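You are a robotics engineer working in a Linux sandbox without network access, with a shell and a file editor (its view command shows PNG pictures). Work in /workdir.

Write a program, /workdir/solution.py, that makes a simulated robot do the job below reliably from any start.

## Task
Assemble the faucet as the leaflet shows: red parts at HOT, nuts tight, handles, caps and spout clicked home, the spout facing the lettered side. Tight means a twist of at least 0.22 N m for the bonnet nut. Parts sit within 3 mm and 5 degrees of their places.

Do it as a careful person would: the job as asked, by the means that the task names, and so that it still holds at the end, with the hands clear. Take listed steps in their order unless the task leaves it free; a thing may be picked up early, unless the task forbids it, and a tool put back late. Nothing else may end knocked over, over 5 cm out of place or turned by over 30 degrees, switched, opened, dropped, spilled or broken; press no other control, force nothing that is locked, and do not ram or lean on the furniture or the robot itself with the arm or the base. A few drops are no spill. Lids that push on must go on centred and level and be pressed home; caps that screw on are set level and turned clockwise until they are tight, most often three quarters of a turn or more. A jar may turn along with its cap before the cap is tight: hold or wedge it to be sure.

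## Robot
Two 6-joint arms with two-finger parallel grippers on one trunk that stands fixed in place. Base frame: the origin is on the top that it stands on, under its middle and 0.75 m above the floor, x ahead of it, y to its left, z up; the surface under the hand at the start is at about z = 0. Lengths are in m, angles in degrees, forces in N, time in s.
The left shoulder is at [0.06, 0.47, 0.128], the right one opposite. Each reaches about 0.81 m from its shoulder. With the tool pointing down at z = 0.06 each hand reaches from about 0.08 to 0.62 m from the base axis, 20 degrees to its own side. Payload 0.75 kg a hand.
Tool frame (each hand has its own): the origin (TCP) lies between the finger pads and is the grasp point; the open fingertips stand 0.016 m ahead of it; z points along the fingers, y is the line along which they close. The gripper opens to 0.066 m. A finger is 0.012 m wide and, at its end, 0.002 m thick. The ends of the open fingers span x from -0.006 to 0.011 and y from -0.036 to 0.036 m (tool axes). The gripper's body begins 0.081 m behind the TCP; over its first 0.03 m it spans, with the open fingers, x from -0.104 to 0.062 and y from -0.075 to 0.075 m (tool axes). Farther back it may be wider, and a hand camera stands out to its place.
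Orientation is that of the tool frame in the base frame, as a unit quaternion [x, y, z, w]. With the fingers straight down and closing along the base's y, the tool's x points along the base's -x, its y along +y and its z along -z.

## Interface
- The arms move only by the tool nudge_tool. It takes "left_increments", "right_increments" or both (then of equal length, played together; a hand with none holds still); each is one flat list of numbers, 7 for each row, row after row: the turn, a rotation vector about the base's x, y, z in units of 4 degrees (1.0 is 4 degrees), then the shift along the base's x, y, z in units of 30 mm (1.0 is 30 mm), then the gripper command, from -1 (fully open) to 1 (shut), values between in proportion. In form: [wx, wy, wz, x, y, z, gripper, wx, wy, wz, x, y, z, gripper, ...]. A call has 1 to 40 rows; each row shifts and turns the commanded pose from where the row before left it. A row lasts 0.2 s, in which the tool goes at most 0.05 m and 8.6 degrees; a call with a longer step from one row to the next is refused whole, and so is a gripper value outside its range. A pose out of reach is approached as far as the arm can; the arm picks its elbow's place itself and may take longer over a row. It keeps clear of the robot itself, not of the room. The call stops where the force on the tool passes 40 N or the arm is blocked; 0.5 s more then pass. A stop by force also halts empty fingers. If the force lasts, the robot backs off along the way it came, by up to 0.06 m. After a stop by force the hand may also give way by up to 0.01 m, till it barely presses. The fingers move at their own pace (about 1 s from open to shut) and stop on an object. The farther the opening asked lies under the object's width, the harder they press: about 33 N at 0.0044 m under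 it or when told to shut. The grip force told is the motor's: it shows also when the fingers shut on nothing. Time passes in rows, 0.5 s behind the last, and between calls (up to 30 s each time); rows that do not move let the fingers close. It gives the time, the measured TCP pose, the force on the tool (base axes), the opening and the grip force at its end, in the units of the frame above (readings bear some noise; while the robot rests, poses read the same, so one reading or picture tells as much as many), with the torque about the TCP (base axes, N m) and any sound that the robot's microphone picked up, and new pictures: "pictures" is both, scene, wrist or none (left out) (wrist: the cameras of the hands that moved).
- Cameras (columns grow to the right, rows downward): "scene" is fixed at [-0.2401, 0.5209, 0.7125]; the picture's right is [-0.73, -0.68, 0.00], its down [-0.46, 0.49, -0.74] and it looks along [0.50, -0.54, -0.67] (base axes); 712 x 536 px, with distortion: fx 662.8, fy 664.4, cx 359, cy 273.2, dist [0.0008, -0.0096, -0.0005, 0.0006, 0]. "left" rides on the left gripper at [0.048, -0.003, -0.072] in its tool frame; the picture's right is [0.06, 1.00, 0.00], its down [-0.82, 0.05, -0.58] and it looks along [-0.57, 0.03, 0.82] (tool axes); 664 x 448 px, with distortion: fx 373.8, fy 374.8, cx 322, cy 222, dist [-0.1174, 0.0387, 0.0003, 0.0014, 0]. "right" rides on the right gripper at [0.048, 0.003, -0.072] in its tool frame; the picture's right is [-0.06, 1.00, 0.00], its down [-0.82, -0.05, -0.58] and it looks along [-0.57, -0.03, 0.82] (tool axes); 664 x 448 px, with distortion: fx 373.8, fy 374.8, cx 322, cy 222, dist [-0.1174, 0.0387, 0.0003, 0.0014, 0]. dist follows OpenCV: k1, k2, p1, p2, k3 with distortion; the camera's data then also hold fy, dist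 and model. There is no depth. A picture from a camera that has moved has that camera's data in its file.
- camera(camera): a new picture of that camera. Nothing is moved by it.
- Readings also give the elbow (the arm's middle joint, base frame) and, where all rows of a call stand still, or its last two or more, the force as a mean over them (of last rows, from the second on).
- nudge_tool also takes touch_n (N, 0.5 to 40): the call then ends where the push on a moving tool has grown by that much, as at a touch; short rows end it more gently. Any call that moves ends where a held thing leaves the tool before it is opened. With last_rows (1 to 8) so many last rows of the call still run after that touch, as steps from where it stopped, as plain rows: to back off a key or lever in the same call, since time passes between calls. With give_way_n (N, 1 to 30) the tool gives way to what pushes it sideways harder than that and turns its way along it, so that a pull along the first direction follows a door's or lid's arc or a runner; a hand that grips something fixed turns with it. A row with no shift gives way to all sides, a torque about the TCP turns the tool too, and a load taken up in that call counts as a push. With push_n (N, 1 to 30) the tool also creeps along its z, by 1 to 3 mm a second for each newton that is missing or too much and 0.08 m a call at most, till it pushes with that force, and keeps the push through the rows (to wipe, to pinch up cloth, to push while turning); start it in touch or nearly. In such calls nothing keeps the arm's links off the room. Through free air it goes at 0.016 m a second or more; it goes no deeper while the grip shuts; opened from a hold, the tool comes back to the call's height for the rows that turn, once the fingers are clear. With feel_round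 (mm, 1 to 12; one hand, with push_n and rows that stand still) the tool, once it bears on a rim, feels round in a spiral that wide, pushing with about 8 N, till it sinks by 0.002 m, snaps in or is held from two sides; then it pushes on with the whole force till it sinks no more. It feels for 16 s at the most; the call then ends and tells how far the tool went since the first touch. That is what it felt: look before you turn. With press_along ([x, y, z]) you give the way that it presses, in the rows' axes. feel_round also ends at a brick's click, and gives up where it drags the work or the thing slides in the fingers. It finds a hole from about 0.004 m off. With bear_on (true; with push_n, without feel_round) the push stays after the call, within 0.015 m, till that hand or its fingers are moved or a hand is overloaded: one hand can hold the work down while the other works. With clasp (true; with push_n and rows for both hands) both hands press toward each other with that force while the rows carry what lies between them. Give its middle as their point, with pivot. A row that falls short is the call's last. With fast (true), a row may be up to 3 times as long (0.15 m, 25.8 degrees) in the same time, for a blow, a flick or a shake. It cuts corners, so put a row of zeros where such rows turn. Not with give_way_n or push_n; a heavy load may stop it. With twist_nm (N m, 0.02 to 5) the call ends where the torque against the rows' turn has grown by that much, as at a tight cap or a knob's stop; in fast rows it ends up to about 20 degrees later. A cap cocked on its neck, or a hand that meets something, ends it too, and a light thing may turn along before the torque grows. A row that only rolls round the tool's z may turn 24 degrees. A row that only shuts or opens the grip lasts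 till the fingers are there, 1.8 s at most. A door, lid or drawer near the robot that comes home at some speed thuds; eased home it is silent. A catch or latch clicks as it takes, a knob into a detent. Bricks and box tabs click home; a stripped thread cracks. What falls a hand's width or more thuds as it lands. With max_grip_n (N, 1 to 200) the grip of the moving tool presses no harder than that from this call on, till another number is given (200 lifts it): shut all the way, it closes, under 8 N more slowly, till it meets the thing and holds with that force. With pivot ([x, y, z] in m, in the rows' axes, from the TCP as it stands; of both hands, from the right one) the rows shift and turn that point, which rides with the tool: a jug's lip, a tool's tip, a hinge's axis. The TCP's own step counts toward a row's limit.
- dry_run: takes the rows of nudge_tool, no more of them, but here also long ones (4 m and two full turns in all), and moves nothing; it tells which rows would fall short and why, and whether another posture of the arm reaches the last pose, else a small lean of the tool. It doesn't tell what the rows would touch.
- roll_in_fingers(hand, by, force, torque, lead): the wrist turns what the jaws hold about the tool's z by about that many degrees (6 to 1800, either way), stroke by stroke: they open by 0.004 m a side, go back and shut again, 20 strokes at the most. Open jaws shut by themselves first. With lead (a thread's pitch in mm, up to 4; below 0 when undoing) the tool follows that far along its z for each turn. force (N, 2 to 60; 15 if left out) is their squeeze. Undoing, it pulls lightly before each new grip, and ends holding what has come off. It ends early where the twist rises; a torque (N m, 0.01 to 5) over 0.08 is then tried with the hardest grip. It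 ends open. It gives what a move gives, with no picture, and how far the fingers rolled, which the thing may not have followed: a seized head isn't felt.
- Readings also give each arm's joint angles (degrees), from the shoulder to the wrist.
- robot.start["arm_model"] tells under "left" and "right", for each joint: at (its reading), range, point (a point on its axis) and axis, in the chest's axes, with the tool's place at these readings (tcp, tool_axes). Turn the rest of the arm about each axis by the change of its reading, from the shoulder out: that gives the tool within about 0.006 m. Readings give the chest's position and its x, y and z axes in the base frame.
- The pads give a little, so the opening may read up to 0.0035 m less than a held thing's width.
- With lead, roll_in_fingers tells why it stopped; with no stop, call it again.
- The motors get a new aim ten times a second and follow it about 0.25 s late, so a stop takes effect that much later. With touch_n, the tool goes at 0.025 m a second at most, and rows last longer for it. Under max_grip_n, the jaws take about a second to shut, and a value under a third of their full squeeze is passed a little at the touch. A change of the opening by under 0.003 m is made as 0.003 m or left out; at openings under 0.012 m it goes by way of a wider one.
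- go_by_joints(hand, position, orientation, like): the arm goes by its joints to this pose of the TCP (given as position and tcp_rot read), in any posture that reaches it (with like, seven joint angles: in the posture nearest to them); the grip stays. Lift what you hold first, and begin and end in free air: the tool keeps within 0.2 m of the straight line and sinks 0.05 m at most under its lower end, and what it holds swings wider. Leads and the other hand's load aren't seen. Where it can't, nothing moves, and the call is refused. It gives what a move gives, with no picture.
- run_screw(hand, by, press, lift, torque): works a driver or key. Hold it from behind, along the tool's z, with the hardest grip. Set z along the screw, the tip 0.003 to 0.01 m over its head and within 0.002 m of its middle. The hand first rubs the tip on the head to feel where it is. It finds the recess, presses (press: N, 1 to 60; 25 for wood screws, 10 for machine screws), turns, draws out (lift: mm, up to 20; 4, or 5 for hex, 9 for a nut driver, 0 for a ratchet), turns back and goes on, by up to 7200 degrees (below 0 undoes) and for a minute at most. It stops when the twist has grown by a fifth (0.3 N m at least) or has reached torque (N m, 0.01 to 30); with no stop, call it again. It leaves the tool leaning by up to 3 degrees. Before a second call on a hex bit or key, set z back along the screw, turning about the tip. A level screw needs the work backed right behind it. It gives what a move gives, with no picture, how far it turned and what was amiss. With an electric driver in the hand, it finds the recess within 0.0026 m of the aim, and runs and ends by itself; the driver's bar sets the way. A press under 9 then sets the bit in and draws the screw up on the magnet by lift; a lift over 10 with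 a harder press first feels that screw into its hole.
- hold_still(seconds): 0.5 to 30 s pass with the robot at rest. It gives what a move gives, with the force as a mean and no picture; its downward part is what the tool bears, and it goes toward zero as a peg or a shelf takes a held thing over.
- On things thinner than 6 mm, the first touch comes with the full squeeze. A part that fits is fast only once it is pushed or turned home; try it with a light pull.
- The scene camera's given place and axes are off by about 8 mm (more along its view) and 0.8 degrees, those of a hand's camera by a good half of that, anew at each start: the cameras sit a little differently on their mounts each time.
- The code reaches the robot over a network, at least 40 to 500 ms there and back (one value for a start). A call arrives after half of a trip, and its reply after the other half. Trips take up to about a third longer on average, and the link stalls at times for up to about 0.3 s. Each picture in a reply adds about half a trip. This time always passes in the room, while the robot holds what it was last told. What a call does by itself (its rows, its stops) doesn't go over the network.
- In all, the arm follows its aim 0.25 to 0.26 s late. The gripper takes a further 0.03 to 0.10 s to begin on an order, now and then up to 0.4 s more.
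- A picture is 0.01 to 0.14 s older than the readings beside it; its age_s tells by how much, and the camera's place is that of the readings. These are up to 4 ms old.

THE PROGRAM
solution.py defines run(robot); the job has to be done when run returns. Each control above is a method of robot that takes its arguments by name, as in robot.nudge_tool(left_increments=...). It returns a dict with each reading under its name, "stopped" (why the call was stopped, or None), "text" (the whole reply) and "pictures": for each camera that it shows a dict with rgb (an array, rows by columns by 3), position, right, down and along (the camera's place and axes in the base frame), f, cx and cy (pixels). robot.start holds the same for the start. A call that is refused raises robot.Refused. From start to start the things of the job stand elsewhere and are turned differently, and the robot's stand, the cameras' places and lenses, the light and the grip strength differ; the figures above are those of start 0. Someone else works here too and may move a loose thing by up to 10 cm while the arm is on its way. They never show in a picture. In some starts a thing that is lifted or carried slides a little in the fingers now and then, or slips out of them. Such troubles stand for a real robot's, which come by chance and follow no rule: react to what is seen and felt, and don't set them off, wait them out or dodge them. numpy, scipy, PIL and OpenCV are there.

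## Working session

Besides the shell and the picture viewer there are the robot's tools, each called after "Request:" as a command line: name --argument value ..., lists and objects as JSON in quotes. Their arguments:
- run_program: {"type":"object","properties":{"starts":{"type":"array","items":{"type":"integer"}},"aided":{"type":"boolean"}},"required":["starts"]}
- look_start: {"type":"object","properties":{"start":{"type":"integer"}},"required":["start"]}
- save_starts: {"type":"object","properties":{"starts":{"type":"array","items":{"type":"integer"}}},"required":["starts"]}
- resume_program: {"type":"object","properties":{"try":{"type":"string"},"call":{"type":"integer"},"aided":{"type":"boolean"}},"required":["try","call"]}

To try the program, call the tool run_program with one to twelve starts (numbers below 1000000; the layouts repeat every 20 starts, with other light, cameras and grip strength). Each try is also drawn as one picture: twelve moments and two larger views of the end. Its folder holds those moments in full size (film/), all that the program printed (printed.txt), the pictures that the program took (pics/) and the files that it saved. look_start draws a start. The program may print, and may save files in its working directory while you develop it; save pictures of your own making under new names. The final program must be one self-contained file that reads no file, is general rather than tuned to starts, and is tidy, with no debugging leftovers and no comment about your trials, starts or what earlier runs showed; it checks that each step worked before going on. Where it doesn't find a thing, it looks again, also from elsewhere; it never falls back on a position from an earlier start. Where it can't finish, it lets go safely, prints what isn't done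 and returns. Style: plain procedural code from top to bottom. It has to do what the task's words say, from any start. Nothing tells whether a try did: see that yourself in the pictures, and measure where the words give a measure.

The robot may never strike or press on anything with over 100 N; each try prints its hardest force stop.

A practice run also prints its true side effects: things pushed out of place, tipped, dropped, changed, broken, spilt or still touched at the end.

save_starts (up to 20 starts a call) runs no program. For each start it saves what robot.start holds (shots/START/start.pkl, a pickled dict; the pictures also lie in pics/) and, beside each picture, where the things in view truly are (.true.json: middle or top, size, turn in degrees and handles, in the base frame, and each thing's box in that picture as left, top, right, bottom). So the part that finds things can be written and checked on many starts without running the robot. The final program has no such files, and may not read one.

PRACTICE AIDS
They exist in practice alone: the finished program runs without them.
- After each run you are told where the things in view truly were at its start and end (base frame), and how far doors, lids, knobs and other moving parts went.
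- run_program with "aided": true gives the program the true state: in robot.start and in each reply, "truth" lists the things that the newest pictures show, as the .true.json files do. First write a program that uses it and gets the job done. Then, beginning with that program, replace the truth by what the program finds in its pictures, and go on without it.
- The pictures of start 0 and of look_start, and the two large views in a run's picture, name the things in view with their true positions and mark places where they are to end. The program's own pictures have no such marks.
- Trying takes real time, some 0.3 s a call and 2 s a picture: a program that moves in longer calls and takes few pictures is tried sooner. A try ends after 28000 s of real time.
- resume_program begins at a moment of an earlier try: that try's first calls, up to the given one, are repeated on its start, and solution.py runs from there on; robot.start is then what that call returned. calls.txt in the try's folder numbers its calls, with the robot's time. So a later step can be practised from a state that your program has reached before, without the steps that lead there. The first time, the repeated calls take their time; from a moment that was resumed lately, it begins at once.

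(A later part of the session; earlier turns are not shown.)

View /workdir/tmp/a.png

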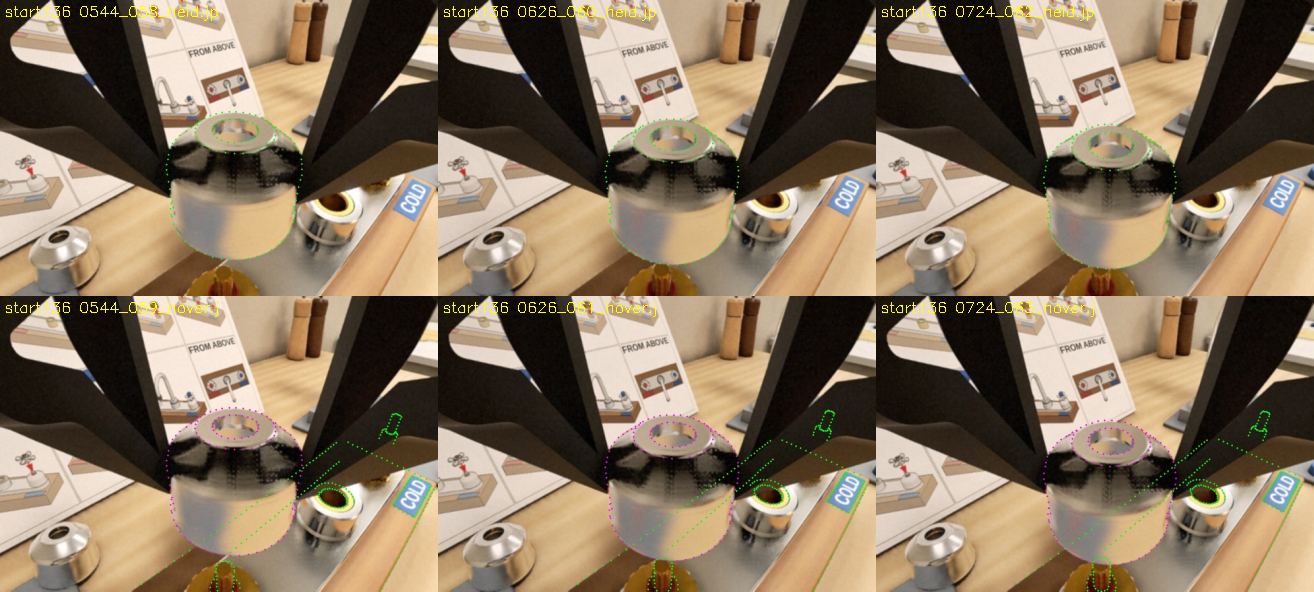

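```bash
cd /workdir && cat src/10_geom.py && sed -n 1,76p src/20_arm.py && cat src/30_see.py
```

```text
"""Assemble the faucet.

The arms first calibrate themselves and their cameras on the faucet body and find the parts by their outlines.
Then each part is fetched, turned over or passed to the other hand by way of the table if need be, seated,
tightened or clicked home, and checked with a camera, in the order of the leaflet.
"""

from types import SimpleNamespace

import cv2
import numpy as np
from scipy.spatial.transform import Rotation

MM = 0.001
UP = np.array([0.0, 0.0, 1.0])
HANDS = ("left", "right")
SIDE = {"left": 1, "right": -1}
S = SimpleNamespace()  # what the program knows about the robot and the work


class Trouble(Exception):
    """A step did not work; another attempt may mend it."""


class Hopeless(Trouble):
    """A step did not work, and another attempt would not help."""


# ---------------------------------------------------------------- geometry

def unit(v):
    v = np.asarray(v, float)
    return v / (np.linalg.norm(v, axis=-1, keepdims=True) + 1e-12)


def spin(axis, degrees):
    """Rotation matrix about an axis."""
    x, y, z = unit(axis)
    k = np.array([[0, -z, y], [z, 0, -x], [-y, x, 0]])
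    a = np.radians(degrees)
    return np.eye(3) + np.sin(a) * k + (1 - np.cos(a)) * k @ k


def pose(position, rotation=np.eye(3)):
    T = np.eye(4)
    T[:3, :3], T[:3, 3] = rotation, position
    return T


def inverse(T):
    return pose(-T[:3, :3].T @ T[:3, 3], T[:3, :3].T)


def apply(T, points):
    return np.asarray(points) @ T[:3, :3].T + T[:3, 3]


def shifted(T, offset):
    return pose(T[:3, 3] + offset, T[:3, :3])


def twist(x):
    """Pose from a shift and a rotation vector."""
    return pose(x[:3], Rotation.from_rotvec(x[3:]).as_matrix())


def difference(A, B):
    """Shift and rotation vector, in base axes, that lead from pose A to pose B."""
    return np.r_[B[:3, 3] - A[:3, 3], Rotation.from_matrix(B[:3, :3] @ A[:3, :3].T).as_rotvec()]


def nudged(T, x):
    """T shifted, and turned about its own origin, in base axes."""
    return pose(T[:3, 3] + x[:3], Rotation.from_rotvec(x[3:]).as_matrix() @ T[:3, :3])


def angle(a, b):
    return np.degrees(np.arccos(np.clip(unit(a) @ unit(b), -1, 1)))


def swing(a, b):
    """The smallest rotation that turns direction a into direction b."""
    axis = np.cross(a, b)
    if np.linalg.norm(axis) < 1e-9:
        axis = np.cross(a, [0.3, 0.9, 0.1])
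    return spin(axis, angle(a, b))


def heading(v):
    return np.degrees(np.arctan2(v[1], v[0]))


def wrapped(degrees, period=360.0):
    return (degrees + period / 2) % period - period / 2


def facing(yaw, pitch=0.0):
    """Tool pointing down with its camera looking along yaw; pitch raises the fingers that way."""
    return spin(UP, yaw) @ spin([0, 1, 0], 180.0 - pitch)


# ---------------------------------------------------------------- the arms

JOINTS = [0, 1, 3, 4, 5, 6]
SAG = np.radians([0, -3.15, -0.55, -7.8, -6.25, 0])  # how far each command must lead its joint, per metre of the hand's lever
DRAG = np.radians([[0.14, 0.31, 0.38, 0.1, 0.22, 0.18], [0, 1.85, 0, 0, 0, 0]])  # the same for friction: fixed and per metre
EFFORT = np.radians([0.7, 0.6, 0.8, 1.5, 1.2, 1.5]) ** -2  # reluctance to use each joint for a fine correction
STIFFNESS = np.array([160.0, 300.0, 340.0, 54.0, 140.0, 50.0])  # N m per radian
LIMITS = np.radians([[-60, 75.5], [-100, 69], [20, 174], [-102, 102], [13, 123], [-170, 170]])
CRANK = np.arctan2(0.0595, 0.3)  # the elbow's offset from the upper arm's line
OPEN = 0.066


def load_arm(start, hand):
    """Joint axes, limits and camera mount of one arm, with an empty calibration."""
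    model, chest = start["arm_model"][hand], np.array(start["chest position"])
    axes = unit(np.array(model["axis"])[JOINTS])
    tool = Rotation.from_matrix(np.array(model["tool_axes"]).T).as_matrix()
    cross = np.array([[[0, -z, y], [z, 0, -x], [-y, x, 0]] for x, y, z in axes])
    picture = start["pictures"][hand]
    camera = np.array([picture["right"], picture["down"], picture["along"]]).T
    arm = SimpleNamespace(
        zero=np.radians(model["at"])[JOINTS], limits=np.radians(model["range"])[JOINTS],
        points=np.array(model["point"])[JOINTS] + chest, axes=axes, cross=cross, square=cross @ cross,
        tool=pose(np.array(model["tcp"]) + chest, tool), error=np.zeros(12), lead=np.zeros(6),
        opening=OPEN, held=None, grip=np.eye(4), first_grip=np.eye(4))
    arm.q = arm.zero.copy()
    arm.mount = inverse(arm.tool) @ pose(picture["position"], Rotation.from_matrix(camera).as_matrix())
    return arm


def forward(hand, q):
    """Tool pose at joint angles q, and a point on and the direction of each joint's axis."""
    arm = S.arm[hand]
    a = (q - arm.zero)[:, None, None]
    turns = np.eye(3) + np.sin(a) * arm.cross + (1 - np.cos(a)) * arm.square
    R, t = np.eye(3), np.zeros(3)
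    points, axes = np.empty((6, 3)), np.empty((6, 3))
    for i in range(6):
        points[i], axes[i] = R @ arm.points[i] + t, R @ arm.axes[i]
        R = R @ turns[i]
        t = points[i] - R @ arm.points[i]
    return pose(t, R) @ arm.tool, points, axes


def jacobian(T, points, axes):
    return np.r_[np.cross(axes, T[:3, 3] - points).T, axes.T]


def tool_pose(hand, q=None):
    """Where the tool truly is when the joints read q."""
    arm = S.arm[hand]
    return forward(hand, (arm.q if q is None else q) + arm.error[:6])[0]


def camera_mount(hand):
    arm = S.arm[hand]
    return arm.mount @ twist(arm.error[6:])


def solve_arm(hand, T, near):
    """Joint readings near the given ones that truly put the tool at T; None if there are none."""
    arm = S.arm[hand]
    q = near + arm.error[:6]
    for _ in range(25):
        F, points, axes = forward(hand, q)
        miss = difference(F, T)
        if np.abs(miss).max() < 2e-5:
            q = q - arm.error[:6]
            inside = (q > arm.limits[:, 0] + 0.05) & (q < arm.limits[:, 1] - 0.05)
            return q if inside.all() and q[2] > np.radians(20) else None
        J = jacobian(F, points, axes)
        step = np.linalg.solve(J.T @ J + 1e-5 * np.eye(6), J.T @ miss)
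        q = q + step * min(1.0, 0.5 / np.abs(step).max())
    return None


# ---------------------------------------------------------------- pictures and edges

ANY = (0.0, 0.0, 0.0)  # an edge whose colours on either side are not known
FINGER = np.array([[-1.39, -0.07, 16.36], [6.0, -0.07, 16.35], [-25.48, 6.73, -50.05],
                   [8.54, 1.85, 16.0], [16.06, 18.78, -21.79]]) * MM


def project(view, points):
    """Pixels at which the view's camera sees points of the base frame."""
    X = (np.asarray(points) - view.camera[:3, 3]) @ view.camera[:3, :3]
    depth = np.maximum(X[..., 2], 1e-3)
    x, y = X[..., 0] / depth, X[..., 1] / depth
    k1, k2, p1, p2, k3 = view.dist
    r = np.minimum(x * x + y * y, 2.0)
    gain = 1 + r * (k1 + r * (k2 + r * k3))
    x, y = x * gain + 2 * p1 * x * y + p2 * (r + 2 * x * x), y * gain + p1 * (r + 2 * y * y) + 2 * p2 * x * y
    return np.stack([view.K[0, 0] * x + view.K[0, 2], view.K[1, 1] * y + view.K[1, 2]], -1)


def on_level(view, pixels, z):
    """Where the rays through these pixels meet the level z."""
    flat = cv2.undistortPointsIter(np.asarray(pixels, float).reshape(-1, 1, 2), view.K, view.dist,
                                   None, None, (3, 20, 1e-7)).reshape(-1, 2)
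    rays = np.c_[flat, np.ones(len(flat))] @ view.camera[:3, :3].T
    return view.camera[:3, 3] + rays * ((z - view.camera[2, 3]) / np.minimum(rays[:, 2], -1e-3))[:, None]


def sample(image, pixels):
    grid = pixels.reshape(len(pixels), -1, 2).astype(np.float32)
    values = cv2.remap(image, grid[..., 0], grid[..., 1], cv2.INTER_LINEAR, borderMode=cv2.BORDER_REPLICATE)
    return values.reshape(pixels.shape[:-1] + image.shape[2:])


def in_sight(view, pixels):
    """Which pixels lie in the picture and are not covered by the fingers or what they hold."""
    rows, columns = view.covered.shape
    u = np.clip(np.rint(pixels[..., 0]).astype(int), 0, columns - 1)
    v = np.clip(np.rint(pixels[..., 1]).astype(int), 0, rows - 1)
    return view.covered[v, u] == 0


def place_camera(view):
    """Set the view's camera pose and the fingers' outline from the present calibration."""
    view.tool = tool_pose(view.hand, view.q)
    view.camera = view.tool @ camera_mount(view.hand)
    view.covered = np.full(view.lab.shape[:2], 255, np.uint8)
    view.covered[4:-4, 4:-4] = 0
    tip, corner, inner, outer_tip, outer = FINGER
    beyond = outer + 0.45 * (outer - outer_tip)
    outline = np.array([inner + 0.3 * (inner - tip), tip, corner, outer_tip, beyond,
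                        [0.021, 0.06, -0.043], [0.0, 0.06, -0.075]])
    dense = np.concatenate([np.linspace(a, b, 12) for a, b in zip(outline, np.roll(outline, -1, 0))])
    for side in (1, -1):
        pixels = project(view, apply(view.tool, (dense + [0, view.width / 2, 0]) * [1, side, 1]))
        polygon = [np.rint(np.clip(pixels, -2000, 2000)).astype(np.int32)]
        cv2.fillPoly(view.covered, polygon, 255)
        cv2.polylines(view.covered, polygon, True, 255, 7)
    return view


def plain_view(picture, **more):
    """A picture in Lab colours, with its lens."""
    smooth = cv2.GaussianBlur(picture["rgb"].astype(np.float32) / 255, (0, 0), 0.8)
    K = np.array([[picture["f"], 0, picture["cx"]], [0, picture["fy"], picture["cy"]], [0, 0, 1]])
    return SimpleNamespace(K=K, dist=np.array(picture["dist"], float), lab=cv2.cvtColor(smooth, cv2.COLOR_RGB2Lab), **more)


def make_view(hand, picture):
    arm = S.arm[hand]
    return place_camera(plain_view(picture, hand=hand, q=arm.q.copy(), width=arm.width))


def look(hand):
    """A new picture from a hand's camera, taken at rest."""
    reply = stay(hand, pictures="wrist")
    pictures = reply["pictures"] if hand in reply["pictures"] else S.robot.camera(camera=hand)["pictures"]
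    return make_view(hand, pictures[hand])


def line_edge(a, b, count, outward, colour):
    """Rows of [point, tangent, outward direction, change of Lab colour going outward] along a line."""
    a, b = np.array(a, float), np.array(b, float)
    points = a + ((np.arange(count) + 0.5) / count)[:, None] * (b - a)
    return np.c_[points, np.tile([*unit(b - a), *outward, *colour], (count, 1))]


def ring_edge(centre, radius, count, colour):
    """The same round a level circle."""
    a = np.arange(count) * 2 * np.pi / count
    out = np.c_[np.cos(a), np.sin(a), 0 * a]
    return np.c_[centre + radius * out, -out[:, 1], out[:, 0], 0 * a, out, np.tile(colour, (count, 1))]


def carried(T, edges):
    R = T[:3, :3].T
    return np.c_[apply(T, edges[:, :3]), edges[:, 3:6] @ R, edges[:, 6:9] @ R, edges[:, 9:]]


def edge_pixels(view, edges):
    """Pixels of edge points and their outward normals in the picture."""
    pixels = project(view, edges[:, :3])
    along = unit(project(view, edges[:, :3] + 1e-4 * edges[:, 3:6]) - pixels)
    normals = np.c_[-along[:, 1], along[:, 0]]
    outward = project(view, edges[:, :3] + 1e-4 * edges[:, 6:9]) - pixels
    return pixels, normals * np.where((outward * normals).sum(1) < 0, -1, 1)[:, None]


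def match_edges(view, edges, reach, masked=True):
    """Look for each edge point along its normal, up to reach pixels away."""
    pixels, normals = edge_pixels(view, edges)
    rows, columns = view.covered.shape
    inside = (pixels > 4).all(1) & (pixels < [columns - 5, rows - 5]).all(1)
    seen = in_sight(view, pixels) if masked else inside
    edges, pixels, normals = edges[seen], pixels[seen], normals[seen]
    if len(edges) == 0:
        return SimpleNamespace(points=np.zeros((0, 3)), pixels=pixels, normals=normals, weight=np.zeros(0), tried=0)
    s = np.arange(-reach - 1, reach + 1.01, 0.5)
    along = np.c_[-normals[:, 1], normals[:, 0]]
    grid = (pixels[:, None, None] + s[None, :, None, None] * normals[:, None, None]
            + np.array([-1.0, 0.0, 1.0])[None, None, :, None] * along[:, None, None])
    profile = sample(view.lab, grid).mean(2)
    change, s = profile[:, 2:] - profile[:, :-2], s[1:-1]
    colour = edges[:, None, 9:]
    strength = np.where(colour.any(2), (change * colour).sum(2), np.linalg.norm(change, axis=2))
    a, b, c = strength[:, :-2], strength[:, 1:-1], strength[:, 2:]
    merit = np.where((b >= a) & (b >= c), np.sqrt(np.maximum(b, 0)), 0) * np.exp(-0.7 * (s[1:-1] / reach) ** 2)
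    k, i = merit.argmax(1), np.arange(len(edges))
    a, b, c = a[i, k], b[i, k], c[i, k]
    offset = s[k + 1] + 0.25 * (a - c) / np.minimum(a - 2 * b + c, -1e-6)
    found = pixels + np.clip(offset, -reach, reach)[:, None] * normals
    good = (merit[i, k] > 0) & (b > 1.2) & (in_sight(view, found) | (not masked))
    return SimpleNamespace(points=edges[good, :3], pixels=found[good], normals=normals[good],
                           weight=np.minimum(b[good] / 4, 1.0), tried=len(edges))


def misfit(view, match, points, scale):
    """Distances in pixels of points from their edges, the gradients of these, and robust weights."""
    pixels = project(view, points)
    residual = ((pixels - match.pixels) * match.normals).sum(1)
    moved = project(view, points[None] + 1e-5 * np.eye(3)[:, None])
    gradient = ((moved - pixels) * match.normals).sum(2).T / 1e-5
    return residual, gradient, match.weight / (1 + (residual / scale) ** 2)
```

```bash
cd /workdir && cat src/60_find.py
```

```text
# ---------------------------------------------------------------- finding things on the table

BOARD = np.array([0.13, 0.12, 0.004])  # half sizes of a parts board
HOLDER = np.array([0.0895, 0.072, 0.0])  # where the spout stands on the trim board
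MIDDLE = {"valve": 18, "nut": 8, "bell": 17, "sleeve": 12, "handle": 13, "cap": 6, "spout": 26}  # mm up each part's axis
USUAL = {"valve": 0.57, "nut": 0.68, "bell": 0.42, "sleeve": 0.45, "handle": 0.38, "cap": 0.72, "spout": 0.35}  # score of a true fit
SURE = {"valve": 0.35, "nut": 0.4, "bell": 0.35, "sleeve": 0.35, "handle": 0.3, "cap": 0.4, "spout": 0.3}  # least share of edges from near by
KIT = ([(kind, colour) for kind in ("valve", "cap") for colour in ("red", "blue")]
       + 2 * [("nut", None), ("bell", None), ("handle", None)] + [("sleeve", None), ("spout", None)])
COMPASS = [(np.cos(a), np.sin(a)) for a in np.arange(16) * np.pi / 8]
LEAFLET = (0.21, 0.277, 17.0)  # half width, length up its face, lean


def square_grid(reach, step):
    ticks = np.arange(-reach, reach + step / 2, step)
    return np.array([[x, y, 0.0] for x in ticks for y in ticks])


def scan(views, outline, poses, offsets, gap):
    """Slide an outline, in each of its poses, over the views; gives (score, pose) pairs, the best first."""
    results = []
    for T in poses:
        total, count, size = np.zeros(len(offsets)), np.zeros(len(offsets)), 1
        for view in views:
            edges = carried(T, outline(apply(inverse(T), view.camera[:3, 3])))
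            pixels, step = project(view, edges[:, None, :3] + offsets), gap * edge_pixels(view, edges)[1][:, None]
            across, along = (sample(view.lab, pixels + d) - sample(view.lab, pixels - d) for d in (step, step[..., ::-1] * [-1, 1]))
            colour, seen, size = edges[:, None, 9:], in_sight(view, pixels), len(edges)
            strength = np.where(colour.any(2), (across * colour).sum(2), np.linalg.norm(across, axis=2))
            total += (np.clip((strength - np.linalg.norm(along, axis=2)) / 8, 0, 1) * seen).sum(0)
            count += seen.sum(0)
        score = total / (count + 0.3 * size)
        results.append((score.max(), shifted(T, offsets[score.argmax()])))
    return sorted(results, key=lambda result: -result[0])


def find_outline(views, edges, guess, reach):
    """The pose of a large thing that stands within reach of the guess, and how well it fits."""
    for turn, reach, step, gap in ((24, reach, 0.008, 5), (4, 0.012, 0.002, 2)):
        poses = [guess @ pose([0, 0, 0], spin(UP, yaw)) for yaw in np.linspace(-turn, turn, 13)]
        score, guess = scan(views, lambda eye: edges, poses, square_grid(reach, step), gap)[0]
    return score, guess


def find_scenery(views):
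    """Place the two boards, the spout's holder and the leaflet."""
    x, y, z = BOARD
    corners = np.array([[x, y, 2 * z], [-x, y, 2 * z], [-x, -y, 2 * z], [x, -y, 2 * z]])
    rim = np.concatenate([line_edge(a, b, 12, unit((a + b) * [1, 1, 0]), (0, 0, 0.7))
                          for a, b in zip(corners, np.roll(corners, -1, 0))])
    boards = [find_outline([view for view in views if view.hand == hand], rim,
                           S.body @ pose([0.02, 0.3 * SIDE[hand], 0]), 0.1) for hand in HANDS]
    half, length, lean = LEAFLET
    face = pose([0, 0, 0], spin([0, 1, 0], lean))
    rim = [line_edge((0, -half, 0), (0, half, 0), 24, (0, 0, -1), (-0.4, 0, 0.6))]
    rim += [line_edge((0, side * half, 0), (0, side * half, 0.15), 12, (0, side, 0), (-0.4, 0, 0.6)) for side in (1, -1)]
    leaflet = find_outline(views, carried(face, np.concatenate(rim)), S.body @ pose([0.2, 0.02, 0]), 0.14)
    S.boards = np.array([solid(T @ pose(z * UP), BOARD) for _, T in boards])
    S.holder = boards[1][1] @ pose(HOLDER)
    S.scenery = [solid(S.holder @ pose(0.015 * UP), [0.023, 0.023, 0.015]),
                 solid(leaflet[1] @ face @ pose([0.145, 0, length / 2]), [0.15, half + 0.003, length / 2 + 0.02])]
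    return min(score for score, _ in boards + [leaflet])


def oddness(view):
    """How far each pixel stands out from its surroundings: as red, as blue, in any way, and as brass."""
    packed = np.clip(view.lab * [2, 1, 1] + [0, 128, 128], 0, 255).astype(np.uint8)
    around = (cv2.medianBlur(packed, 81) - np.float32([0, 128, 128])) / np.float32([2, 1, 1])
    a, b = view.lab[..., 1], view.lab[..., 2]
    maps = np.dstack([(a - 0.5 * np.abs(b) - 10) / 12, (-b - 6) / 10, (np.linalg.norm(view.lab - around, axis=2) - 6) / 14,
                      np.minimum(b - around[..., 2] - 6, (b - a) / (view.lab[..., 0] + 16) * 60 - 25) / 10])
    return cv2.GaussianBlur(np.clip(maps, 0, 1).astype(np.float32), (0, 0), 2.0)


def sight_gap(view, point, solids):
    """How near the line of sight to a point comes to the solids."""
    return gaps(solids, np.c_[np.linspace(point, view.camera[:3, 3], 40)[3:], np.zeros(37)]).min()


def open_views(views, point, solids):
    """The views in which a point shows with nothing large in front of it, the nearest first."""
    views = [view for view in views
             if in_sight(view, project(view, point + square_grid(0.008, 0.016))).all() and sight_gap(view, point, solids) > 0]
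    views.sort(key=lambda view: np.linalg.norm(view.camera[:3, 3] - point))
    return [view for view in views if view.hand == views[0].hand][:4]


def table_points():
    """A grid of points at which a part's middle may be, on the table or on the body."""
    x, y = np.mgrid[0.02:0.66:0.004, -0.68:0.68:0.004]
    across, along, _ = np.abs(apply(inverse(S.body), np.dstack([x, y, 0 * x]))).transpose(2, 0, 1)
    return np.dstack([x, y, 0.018 + ((across < BLOCK[0]) & (along < BLOCK[1])) * np.where(across < 0.03, PLATE, BLOCK[2])])


def peaks(level, points, blur):
    """The points of the grid at which a level has its peaks, the highest first."""
    level = 0.98 * cv2.GaussianBlur(level, (0, 0), blur) + 0.02 * cv2.GaussianBlur(level, (0, 0), 4 * blur)
    tops = (level == cv2.dilate(level, np.ones((11, 11)))) & (level > 0.12)
    return list(points[tops][np.argsort(-level[tops])][:30])


def odd_places(views):
    """Places that stand out in the views, each with its colour and the views that show it, the strongest first."""
    points, solids = table_points(), obstacles(without=[part for part in S.parts if part.boss is None])
    total, count = np.zeros(points.shape), np.zeros(points.shape[:2])
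    for view in views:
        pixels = project(view, points)
        distance = np.linalg.norm(points - view.camera[:3, 3], axis=2)
        ahead = (points - view.camera[:3, 3]) @ view.camera[:3, 2] > 0.6 * distance
        weight = in_sight(view, pixels) * ahead * (0.35 / np.maximum(distance, 0.3)) ** 4
        view.odd = oddness(view)
        total += sample(view.odd, pixels)[..., :3] * weight[..., None]
        count += weight
    free = gaps(solids, np.c_[points.reshape(-1, 3), np.zeros(count.size)]).reshape(count.shape) > 0.004
    free &= np.hypot(points[..., 0] - S.arm["left"].points[1, 0], np.abs(points[..., 1]) - S.arm["left"].points[1, 1]) < 0.68
    places = [(colour, point, open_views(views, point, solids))
              for k, (colour, blur) in enumerate((("red", 1.2), ("blue", 1.2), (None, 3.0)))
              for point in peaks(total[..., k] / (count + 0.2) * free, points, blur)]
    return [place for place in places if place[2]]


def changed_places():
    """Places at which the fixed camera sees a change since the present step began, the plainest first."""
    view, points = scene_view(), table_points()
    change = np.clip((np.linalg.norm(view.lab - S.before.lab, axis=2) - 5) / 12, 0, 1)
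    pixels, arms = project(view, points), np.array(arm_solids("left") + arm_solids("right"))
    shot("change", SimpleNamespace(lab=np.dstack([change * 70 + 0.3 * view.lab[..., 0], view.lab[..., 1:]])))  #dev
    return [point for point in peaks(sample(change, pixels) * in_sight(view, pixels), points, 1.5) if sight_gap(view, point, arms) > 0.02]


def hull_points(kind, T):
    return np.concatenate([apply(T @ piece.pose, [[r * c, r * s, z] for r, z in piece.rz for c, s in COMPASS])
                           for piece in S.shapes[kind]])


def lowest(kind, T):
    return hull_points(kind, T)[:, 2].min()


def board_gap(points):
    """Level distance of points from the nearest board, below zero over one."""
    return gaps(S.boards * ([1] * 14 + [99, 1]), np.c_[points, np.zeros(len(points))])


def grounded(part):
    """The part's pose, with a small gap to the table or a board put down to the camera."""
    points = hull_points(part.kind, part.pose)
    gap = (points[:, 2] - 2 * BOARD[2] * (board_gap(points) < -0.002)).min()
    return shifted(part.pose, -gap * UP) if gap < 0.009 else part.pose


def attitudes(kind, upright):
    """The ways in which a part may rest: upright, or else leaning, lying and upside down."""
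    rolls = [spin(UP, yaw) for yaw in (range(0, 90, 15 if upright else 30) if kind == "handle" else [0])]
    tilts = [(0, 1)] if upright else [(20, 8), (40, 12), (90, 18), (160, 8), (180, 1)]
    return [spin(UP, yaw) @ spin([0, 1, 0], tilt) @ roll
            for tilt, count in tilts for yaw in np.arange(count) * 360 / count for roll in rolls]


def middle(part):
    return apply(part.pose, MIDDLE[part.kind] * MM * UP)


def overlap(view, part):
    """How much the part's place stands out and how plain its surroundings are, from 0 to 1."""
    edges = part_edges(part.kind, part.colour, apply(inverse(part.pose), view.camera[:3, 3]))
    if part.colour:
        edges = edges[(edges[:, 9:] == TINT[part.colour]).all(1)]
    hull = [cv2.convexHull(np.clip(project(view, apply(part.pose, edges[:, :3])), -2000, 2000).astype(np.int32))]
    inside = cv2.fillPoly(np.zeros_like(view.covered), hull, 1)
    around = cv2.polylines(inside.copy(), hull, True, 1, 30) - inside
    odd, free = view.odd[..., ("red", "blue", None).index(part.colour)], view.covered == 0
    inner, outer = ((odd * mask)[free].sum() / (mask[free].sum() + 1.0) for mask in (inside, around))
    return np.sqrt(inner) * (1 - outer)


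def resting(kind, point, upright):
    """Poses in which a part rests on the table with its middle over the point."""
    poses = [pose(point - R[:, 2] * MIDDLE[kind] * MM, R) for R in attitudes(kind, upright)]
    return [shifted(T, (point[2] - 0.014 - lowest(kind, T)) * UP) for T in poses]


def best_fit(kind, colour, poses, views, reaches):
    """The best of the fits from these poses; standing level and the right way up count as more likely."""
    fits = []
    for T in poses:
        part = new_part(kind, T, colour)
        part.share = fit_part(part, views, reaches, [0.01, 0.01, 0.004, 0.25, 0.25, 0.25])
        fits.append(part)
        axis = part.pose[:3, 2]
        if abs(axis[2]) > 0.75 and kind != "spout":
            centre, R = middle(part), swing(axis, np.sign(axis[2]) * UP) @ part.pose[:3, :3]
            level = new_part(kind, pose(centre - R[:, 2] * MIDDLE[kind] * MM, R), colour)
            level.share = fit_part(level, views, reaches[-3:], [0.01, 0.01, 0.004, 1e-3, 1e-3, 0.25])
            level.evidence += (0.35 if kind == "cap" and axis[2] < 0 else 0.12) * abs(level.evidence)
            fits.append(level)
    return max(fits, key=lambda part: part.evidence * (0.7 if part.pose[2, 2] < -0.5 and kind == "sleeve" else 1))


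def leading(ranked, count):
    """Of the ranked poses, the best few of each sort: upright, lying and upside down."""
    return [T for sort in (1, 0, -1) for T in [T for _, T in ranked if round(T[2, 2]) == sort][:count]]


def try_part(kind, colour, poses, views, reach):
    """The best fit of this kind of part within reach of any of the poses, with its score."""
    ranked = scan(views, lambda eye: part_edges(kind, colour, eye)[::2], poses, square_grid(reach, 0.003), 2)
    starts = leading(ranked, 4 if kind == "spout" else 2) + [T for _, T in ranked if abs(T[2, 2]) > 0.99][:2 * (len(poses) > 12)]
    part = best_fit(kind, colour, starts, views, (6, 4, 3, 3, 2))
    part.score = part.share * min(part.tried / 70, 1) * np.mean([overlap(view, part) for view in views]) / USUAL[kind]
    part.score *= 0.7 ** sum(other.kind == kind and np.linalg.norm(middle(other) - middle(part)) < 0.02
                             and angle(other.pose[:3, 2], part.pose[:3, 2]) < 35 for other in S.phantoms)
    return part


def likelihood(part):
    """A fit's score, lowered where a part would seldom be found that way."""
    astray = board_gap([middle(part)])[0] > 0.03
    return part.score * (0.85 if astray else 1) * (0.85 if part.pose[2, 2] < 0.9 else 1)


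def taken(point):
    """Whether a known part is at this point."""
    return any(gaps(np.array(part_solids(part)), np.array([[*point, 0.0]]))[0] < 0.006 for part in S.parts)


def missing():
    """Kind and colour of each part whose place is not known."""
    kit = list(KIT)
    for part in S.parts:
        kit.remove((part.kind, part.colour))
    return kit


def fits_at(places, ways):
    """Fits of the missing parts to the places, upright or not as the ways say, the likeliest first."""
    fits = []
    for colour, point, seen in [place for place in places if not taken(place[1])]:
        for kind in sorted({kind for kind, own in missing() if own == colour} - {"spout"}):
            poses = [T for upright in ways for T in resting(kind, point, upright)]
            fits.append(try_part(kind, colour, poses, seen, 0.027 if kind == "bell" else 0.015))
    return sorted(fits, key=likelihood, reverse=True)


def standing_spout(views):
    """The fit of the spout in its holder, if it is missing and these views show that place."""
    views = [view for view in views if view.hand == "right" and in_sight(view, project(view, S.holder[:3, 3] + 0.04 * UP))]
    poses = [S.holder @ pose(0.009 * UP, spin(UP, yaw) @ spin([0, 1, 0], 2)) for yaw in range(0, 360, 6)]
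    return [try_part("spout", None, poses, views[-8:], 0.003)] if views and ("spout", None) in missing() else []


def rocked(spout):
    """Poses of a lying spout tilted every way about its middle: at the same height, and touching the table."""
    centre = apply(spout.pose, [0.03, 0, 0.1])
    poses = [twist(np.r_[centre, tilt]) @ pose(-centre) @ spout.pose for tilt in square_grid(0.39, 0.13)]
    return poses + [shifted(T, (0.005 - lowest("spout", T)) * UP) for T in poses]


def fallen_spout(views, point):
    """The fit of a spout that lies with its brass shank near the point: first the shank is placed, then the stem, then the arc."""
    points = np.array([square_grid(0.036, 0.003) + [*point[:2], z] for z in np.arange(0.01, 0.09, 0.005)])
    level = sum(sample(cv2.GaussianBlur(view.odd[..., 3], (0, 0), 5), project(view, points)) for view in views)
    shanks = points[np.arange(len(points)), level.argmax(1)][level.max(1) >= 0.8 * level.max()]
    stem = np.concatenate([line_edge((0, y, 0.035), (0, y, 0.135), 16, (0, np.sign(y), 0), ANY) for y in (-0.008, 0.008)])
    poses = [pose([0, 0, 0], spin(UP, yaw) @ spin([0, 1, 0], tilt)) @ pose(-0.01 * UP) for yaw in range(0, 360, 3) for tilt in range(62, 119, 7)]
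    stems = scan(views, lambda eye: stem, poses, np.concatenate([shanks + step for step in square_grid(0.004, 0.004)]), 3)
    other = next(T for _, T in stems if angle(T[:3, 2], stems[0][1][:3, 2]) > 25)
    poses = [T @ pose([0, 0, 0], spin(UP, roll)) for T in (stems[0][1], other) for roll in range(0, 360, 10)]
    part = try_part("spout", None, poses, views, 0.009)
    for reach in (0.012, 0.009, 0.006):
        if 0.3 < part.score < 0.85:
            part = max(part, try_part("spout", None, rocked(part), views, reach), key=lambda fit: fit.evidence)
    return part


def spout_fits(views):
    """Fits of the spout, if it is missing: in its holder, and wherever unexplained brass shows."""
    points, fits = table_points(), standing_spout(views)
    explained = [rod(mouth - 0.02 * UP, mouth + 0.01 * UP, 0.02) for mouth in apply(S.body, list(BOSS.values()))]
    explained += S.scenery[1:] + [one for part in S.parts for one in part_solids(part)]
    for view in views if ("spout", None) in missing() else []:
        pixels = project(view, points)
        for point in peaks(sample(view.odd, pixels)[..., 3] * in_sight(view, pixels), points, 1.5)[:3]:
            if sight_gap(view, point, np.array(explained)) > 0.004:
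                seen = sorted(views, key=lambda other: (other.hand != view.hand, np.linalg.norm(other.camera[:3, 3] - point)))
                fits.append(fallen_spout(seen[:3], point))
                explained += part_solids(fits[-1])[:2]
    return fits


def adopt(fits, least):
    """Add the fits that score well enough to the known parts."""
    for part in sorted(fits, key=likelihood, reverse=True):
        if part.score > least and (part.kind, part.colour) in missing() and not taken(middle(part)):
            S.parts.append(part)


def find_parts(views):
    """Find the parts as they are laid out: first the coloured ones, then those that stand, then the rest."""
    places, fits = odd_places(views), standing_spout(views)
    for colours, ways, least in ((("red", "blue"), (True, False), 0.6), ((None,), (True,), 0.65), ((None,), (False,), 0.55)):
        fits += fits_at([place for place in places if place[0] in colours and not taken(place[1])][:20], ways)
        adopt(fits, least)
```

```bash
cd /workdir && cat src/65_plan.py
```

```text
# ---------------------------------------------------------------- planning how to take a part and where to put it

PINCH = np.array([2.0, 0.0, 11.0]) * MM  # the point between the fingertips that meets the part's axis
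HOLD = {"valve": (29.5, 13.4), "nut": (8.0, 37.4), "bell": (13.0, 47.0), "sleeve": (12.0, 40.4),
        "handle": (20.0, 20.4), "cap": (7.0, 20.5), "spout": (125.0, 16.0)}  # mm up the axis where it is held, its width there
SEAT = {"valve": 56.0, "nut": 65.0, "bell": 56.5, "sleeve": 56.5, "handle": 96.0, "cap": 118.5, "spout": 60.0}  # mm, of the foot
LEAN = {"valve": 30, "nut": 20, "bell": 30, "sleeve": 30, "handle": 20, "cap": 25, "spout": 56}  # of the tool at mounting
TIPPED = {"valve": 10, "nut": 15, "bell": 10, "sleeve": 10, "handle": 5, "cap": 15, "spout": 0}  # degrees from which it still settles
REGRASP = 7.0  # the cost of putting a part down and taking it again


def turns(kind):
    """The turns about its axis that leave a part looking the same."""
    step = {"handle": 90, "spout": 360}.get(kind, 15)
    return np.array([pose([0, 0, 0], spin(UP, yaw)) for yaw in range(0, 360, step)])


def grasps(kind):
    """Tool poses in the part's frame; the grasps of one row hold it in the same way."""
    height = HOLD[kind][0]
    pitches = np.arange(-180, 180, 5)
    rises = 2 * (kind == "cap") * np.cos(np.radians(pitches)) + 2 * (kind == "valve") * np.abs(np.sin(np.radians(pitches)))
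    holds = [(height + rise, 45 * (kind == "handle"), pitch) for rise, pitch in zip(rises, pitches)]
    if kind == "spout":
        holds = [(z, 0, pitch) for z in (height, 117) for pitch in range(-20, 21, 5)]
        holds += [(z, yaw, pitch) for z in (65, 85, 105) for yaw in range(0, 360, 15) for pitch in range(-90, 91, 10)]
    tools = np.array([pose(z * MM * UP, facing(yaw, pitch)) @ pose(-PINCH) for z, yaw, pitch in holds])
    if kind == "spout":  # its collar has to show in the hand's camera
        collars = np.array([apply(inverse(T @ S.arm["right"].mount), 0.03 * UP) for T in tools])
        tools = tools[np.abs(collars[:, 1]) < 0.56 * collars[:, 2]]
    return turns(kind)[None] @ tools[:, None]


def standoff(kind):
    """How far the hand keeps off before a grasp, and lifts after it."""
    return 0.033 if kind == "spout" else 0.05


def opening_for(kind):
    return min(OPEN, (HOLD[kind][1] + 20) * MM)


def strain(hand, poses):
    """How awkward each tool pose is for the arm; infinite where it cannot take it."""
    q, possible, elbow, wrist = postures(hand, poses)
    shoulder = S.arm[hand].points[1]
    tilt = np.degrees(np.arccos(np.clip(-poses[:, 2, 2], -1, 1)))
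    cost = (np.maximum(np.linalg.norm(wrist - shoulder, axis=1) - 0.47, 0) / 0.04) ** 2 + (tilt / 25) ** 2
    cost += (q[:, 3] / 1.2) ** 2 + (np.maximum(0.7 - q[:, 4], 0) / 0.2) ** 2 + (q[:, 5] / 2.4) ** 4
    cost += np.maximum(2 - np.minimum(q - LIMITS[:, 0], LIMITS[:, 1] - q).min(1) / 0.04, 0) ** 2
    return np.where(possible & (tilt < 57) & (SIDE[hand] * (elbow[:, 1] - shoulder[1]) < ELBOW_OUT), cost, np.inf), elbow, wrist


def grasp_costs(hand, part, T, tools):
    """The cost of each tool pose for taking or leaving the part when it is at T, with the ways there and away."""
    flat = tools.reshape(-1, 4, 4)
    stops = [flat, flat @ pose(-standoff(part.kind) * UP), pose(standoff(part.kind) * UP) @ flat]
    cost = np.mean([strain(hand, poses)[0] for poses in stops], 0)
    for other, failed in S.spoilt:
        apart = (flat - failed)[:, :3] / [0.4, 0.4, 0.4, 0.03]
        cost += 4 * (other == hand) * np.exp(-(apart ** 2).sum((1, 2)))
    live = np.isfinite(cost)
    solids = obstacles(without=[part])
    if part.kind == "spout":
        line = apply(T, spout_line())
        solids = np.r_[solids, [rod(a, b, 9 * MM) for a, b in zip(line[2:], line[3:])], part_solids(new_part("spout", T))[:1]]
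    solids = solids[[gaps(one[None], np.array([[*T[:3, 3], 0.0]]))[0] < 0.3 for one in solids]]
    own = hand_balls(opening_for(part.kind))
    own[-len(PALM_BALLS):, 3] += 0.005
    for poses in stops * bool(live.any()):
        elbow, wrist = strain(hand, poses[live])[1:]
        centres = np.concatenate([own[:, :3] @ poses[live, :3, :3].transpose(0, 2, 1) + poses[live, None, :3, 3],
                                  (0.7 * wrist + 0.3 * elbow)[:, None]], 1)
        balls = np.c_[centres.reshape(-1, 3), np.tile([*own[:, 3], 0.05], len(centres))]
        room = gaps(solids, balls).reshape(len(centres), -1).min(1)
        floor = np.minimum(gaps(S.boards, balls), balls[:, 2] - balls[:, 3]).reshape(len(centres), -1).min(1)
        cost[live] += (np.maximum(0.012 - room, 0) / 0.006) ** 2 + (np.maximum(0.003 - floor, 0) / 0.002) ** 2
        cost[live] += np.where((room < 0.002) | (floor < -0.001), np.inf, 0)
    return cost.reshape(tools.shape[:-2])


def seat_pose(kind, boss):
    """Where a part belongs; the spout's arc points to the lettered side."""
    return S.body @ pose(BOSS[boss] * [1, 1, 0] + SEAT[kind] * MM * UP, spin(UP, 180))


def spots(part, count):
    """Level, free places that both arms reach, the best first and well apart."""
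    x, y = np.mgrid[0.12:0.48:0.012, -0.36:0.36:0.012]
    points = np.c_[x.ravel(), y.ravel(), np.zeros(x.size)]
    foot = STACKS[part.kind][0][0] * MM + 0.008
    room = gaps(obstacles(without=[part]), np.c_[points + 0.02 * UP, np.full(x.size, foot)])
    edge = board_gap(points)
    points[:, 2] = 2 * BOARD[2] * (edge < 0)
    leans = np.array([pose(0.04 * UP, facing(yaw, pitch)) for yaw in range(-90, 91, 45) for pitch in (-25, -12, 0, 12, 25)])
    tools = (np.array([pose(point) for point in points])[:, None] @ leans).reshape(-1, 4, 4)
    costs = [np.minimum(strain(hand, tools)[0].reshape(len(points), -1).min(1), 15) for hand in HANDS]
    cost = sum(costs) + (np.maximum(0.05 - room, 0) / 0.02) ** 2
    chosen = []
    for k in np.argsort(cost):
        if room[k] > 0.006 and abs(edge[k]) > foot and all(np.linalg.norm(points[k] - other) > 0.033 for other in chosen):
            chosen.append(points[k])
    return chosen[:count]


def roomy_spots(part, count):
    """Level places with room all round, where the part can lie and be taken from any side."""
    x, y = np.mgrid[0.15:0.45:0.02, -0.5:0.5:0.02]
    points = np.c_[x.ravel(), y.ravel(), np.zeros(x.size)]
    room = gaps(obstacles(without=[part]), np.c_[points + 0.02 * UP, np.zeros(x.size)])
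    edge = board_gap(points)
    points[:, 2] = 2 * BOARD[2] * (edge < 0)
    span = np.hypot(points[:, 0] - 0.06, np.abs(points[:, 1]) - 0.47)
    cost = np.abs(span - 0.38) - 2 * np.minimum(room, 0.1) + 0.3 * np.linalg.norm(points - middle(part), axis=1)
    chosen = []
    for k in np.argsort(cost):
        if room[k] > 0.04 and abs(edge[k]) > 0.035 and all(np.linalg.norm(points[k] - other) > 0.06 for other in chosen):
            chosen.append(points[k])
    return chosen[:count]


def lying(part):
    """Poses in which the part could be laid on its side."""
    poses = []
    for point in roomy_spots(part, 3):
        for yaw in range(0, 360, 45):
            R = spin(UP, yaw) @ spin([1, 0, 0], 90)
            T = pose(point - R[:, 2] * MIDDLE[part.kind] * MM, R)
            poses.append(shifted(T, (point[2] - lowest(part.kind, T)) * UP))
    return poses


def rests(part):
    """Poses in which the part could be put down on the way; the spout stands only in its boss."""
    toppled = part.pose[2, 2] < 0.7
    if part.kind == "spout":
        poses = [seat_pose("spout", "middle") @ pose([0, 0, 0], spin(UP, yaw)) for yaw in range(0, 360, 20)]
    else:
        poses = [pose(point, spin(UP, yaw)) for point in spots(part, 12) + roomy_spots(part, 3 * toppled)
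                 for yaw in ((0, 30, 60) if part.kind == "handle" else (0,))]
    if part.pose[2, 2] < -0.7:
        poses += [pose(point + STACKS[part.kind][-1][2] * MM * UP, facing(0)) for point in roomy_spots(part, 3)]
    return poses + (lying(part) if toppled else [])


def tippings(kind):
    """The tilts at which a part may be let go on the table, each with its cost."""
    return [(tilt, (tilt / 7) ** 2) for tilt in range(-TIPPED[kind], TIPPED[kind] + 1, 5)]


def plan(part, boss):
    """The next move for a part: the hand, its grasp in the part's frame and where to put it (None: on the boss).

    With no boss named, the part is only to be put where it has room."""
    tools = grasps(part.kind)
    upright = -tools[:, 0, 2, 2] > np.cos(np.radians(LEAN[part.kind] + 0.1))

    def costs(T):
        return np.array([grasp_costs(hand, part, T, T @ tools) for hand in HANDS])

    first = costs(grounded(part))
    if boss is None:
        last, stops = np.full(first.shape[:2], np.inf), [pose(point) for point in roomy_spots(part, 6)] + lying(part)
    else:
        last = np.where(upright, 2 * costs(seat_pose(part.kind, boss)).min(2), np.inf)
        stops = [] if (first.min(2) + last).min() < last.min() + REGRASP or np.isinf(first.min()) else rests(part)
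    taking = np.array([costs(T).min(2) for T in stops] + [last])
    leaving = np.min([np.roll(taking, tilt // 5, 2) + cost for tilt, cost in tippings(part.kind)], 0)
    leaving[-1], ahead = last, np.r_[np.full(len(stops), np.inf), 0.0]
    for _ in range(3):
        ahead[:-1] = REGRASP + ((taking[:-1, None] + leaving[None]).min((2, 3)) + ahead).min(1)
    if boss is None:
        ahead[:-1] = [REGRASP * (T[2, 2] < 0.7) for T in stops]
    total = first.min(2) + leaving + ahead[:, None, None]
    stop, k, row = np.unravel_index(total.argmin(), total.shape)
    if not np.isfinite(total.min()):
        return None
    return SimpleNamespace(part=part, hand=HANDS[k], grasp=tools[row, first[k, row].argmin()], stop=(stops + [None])[stop], cost=total.min())
```

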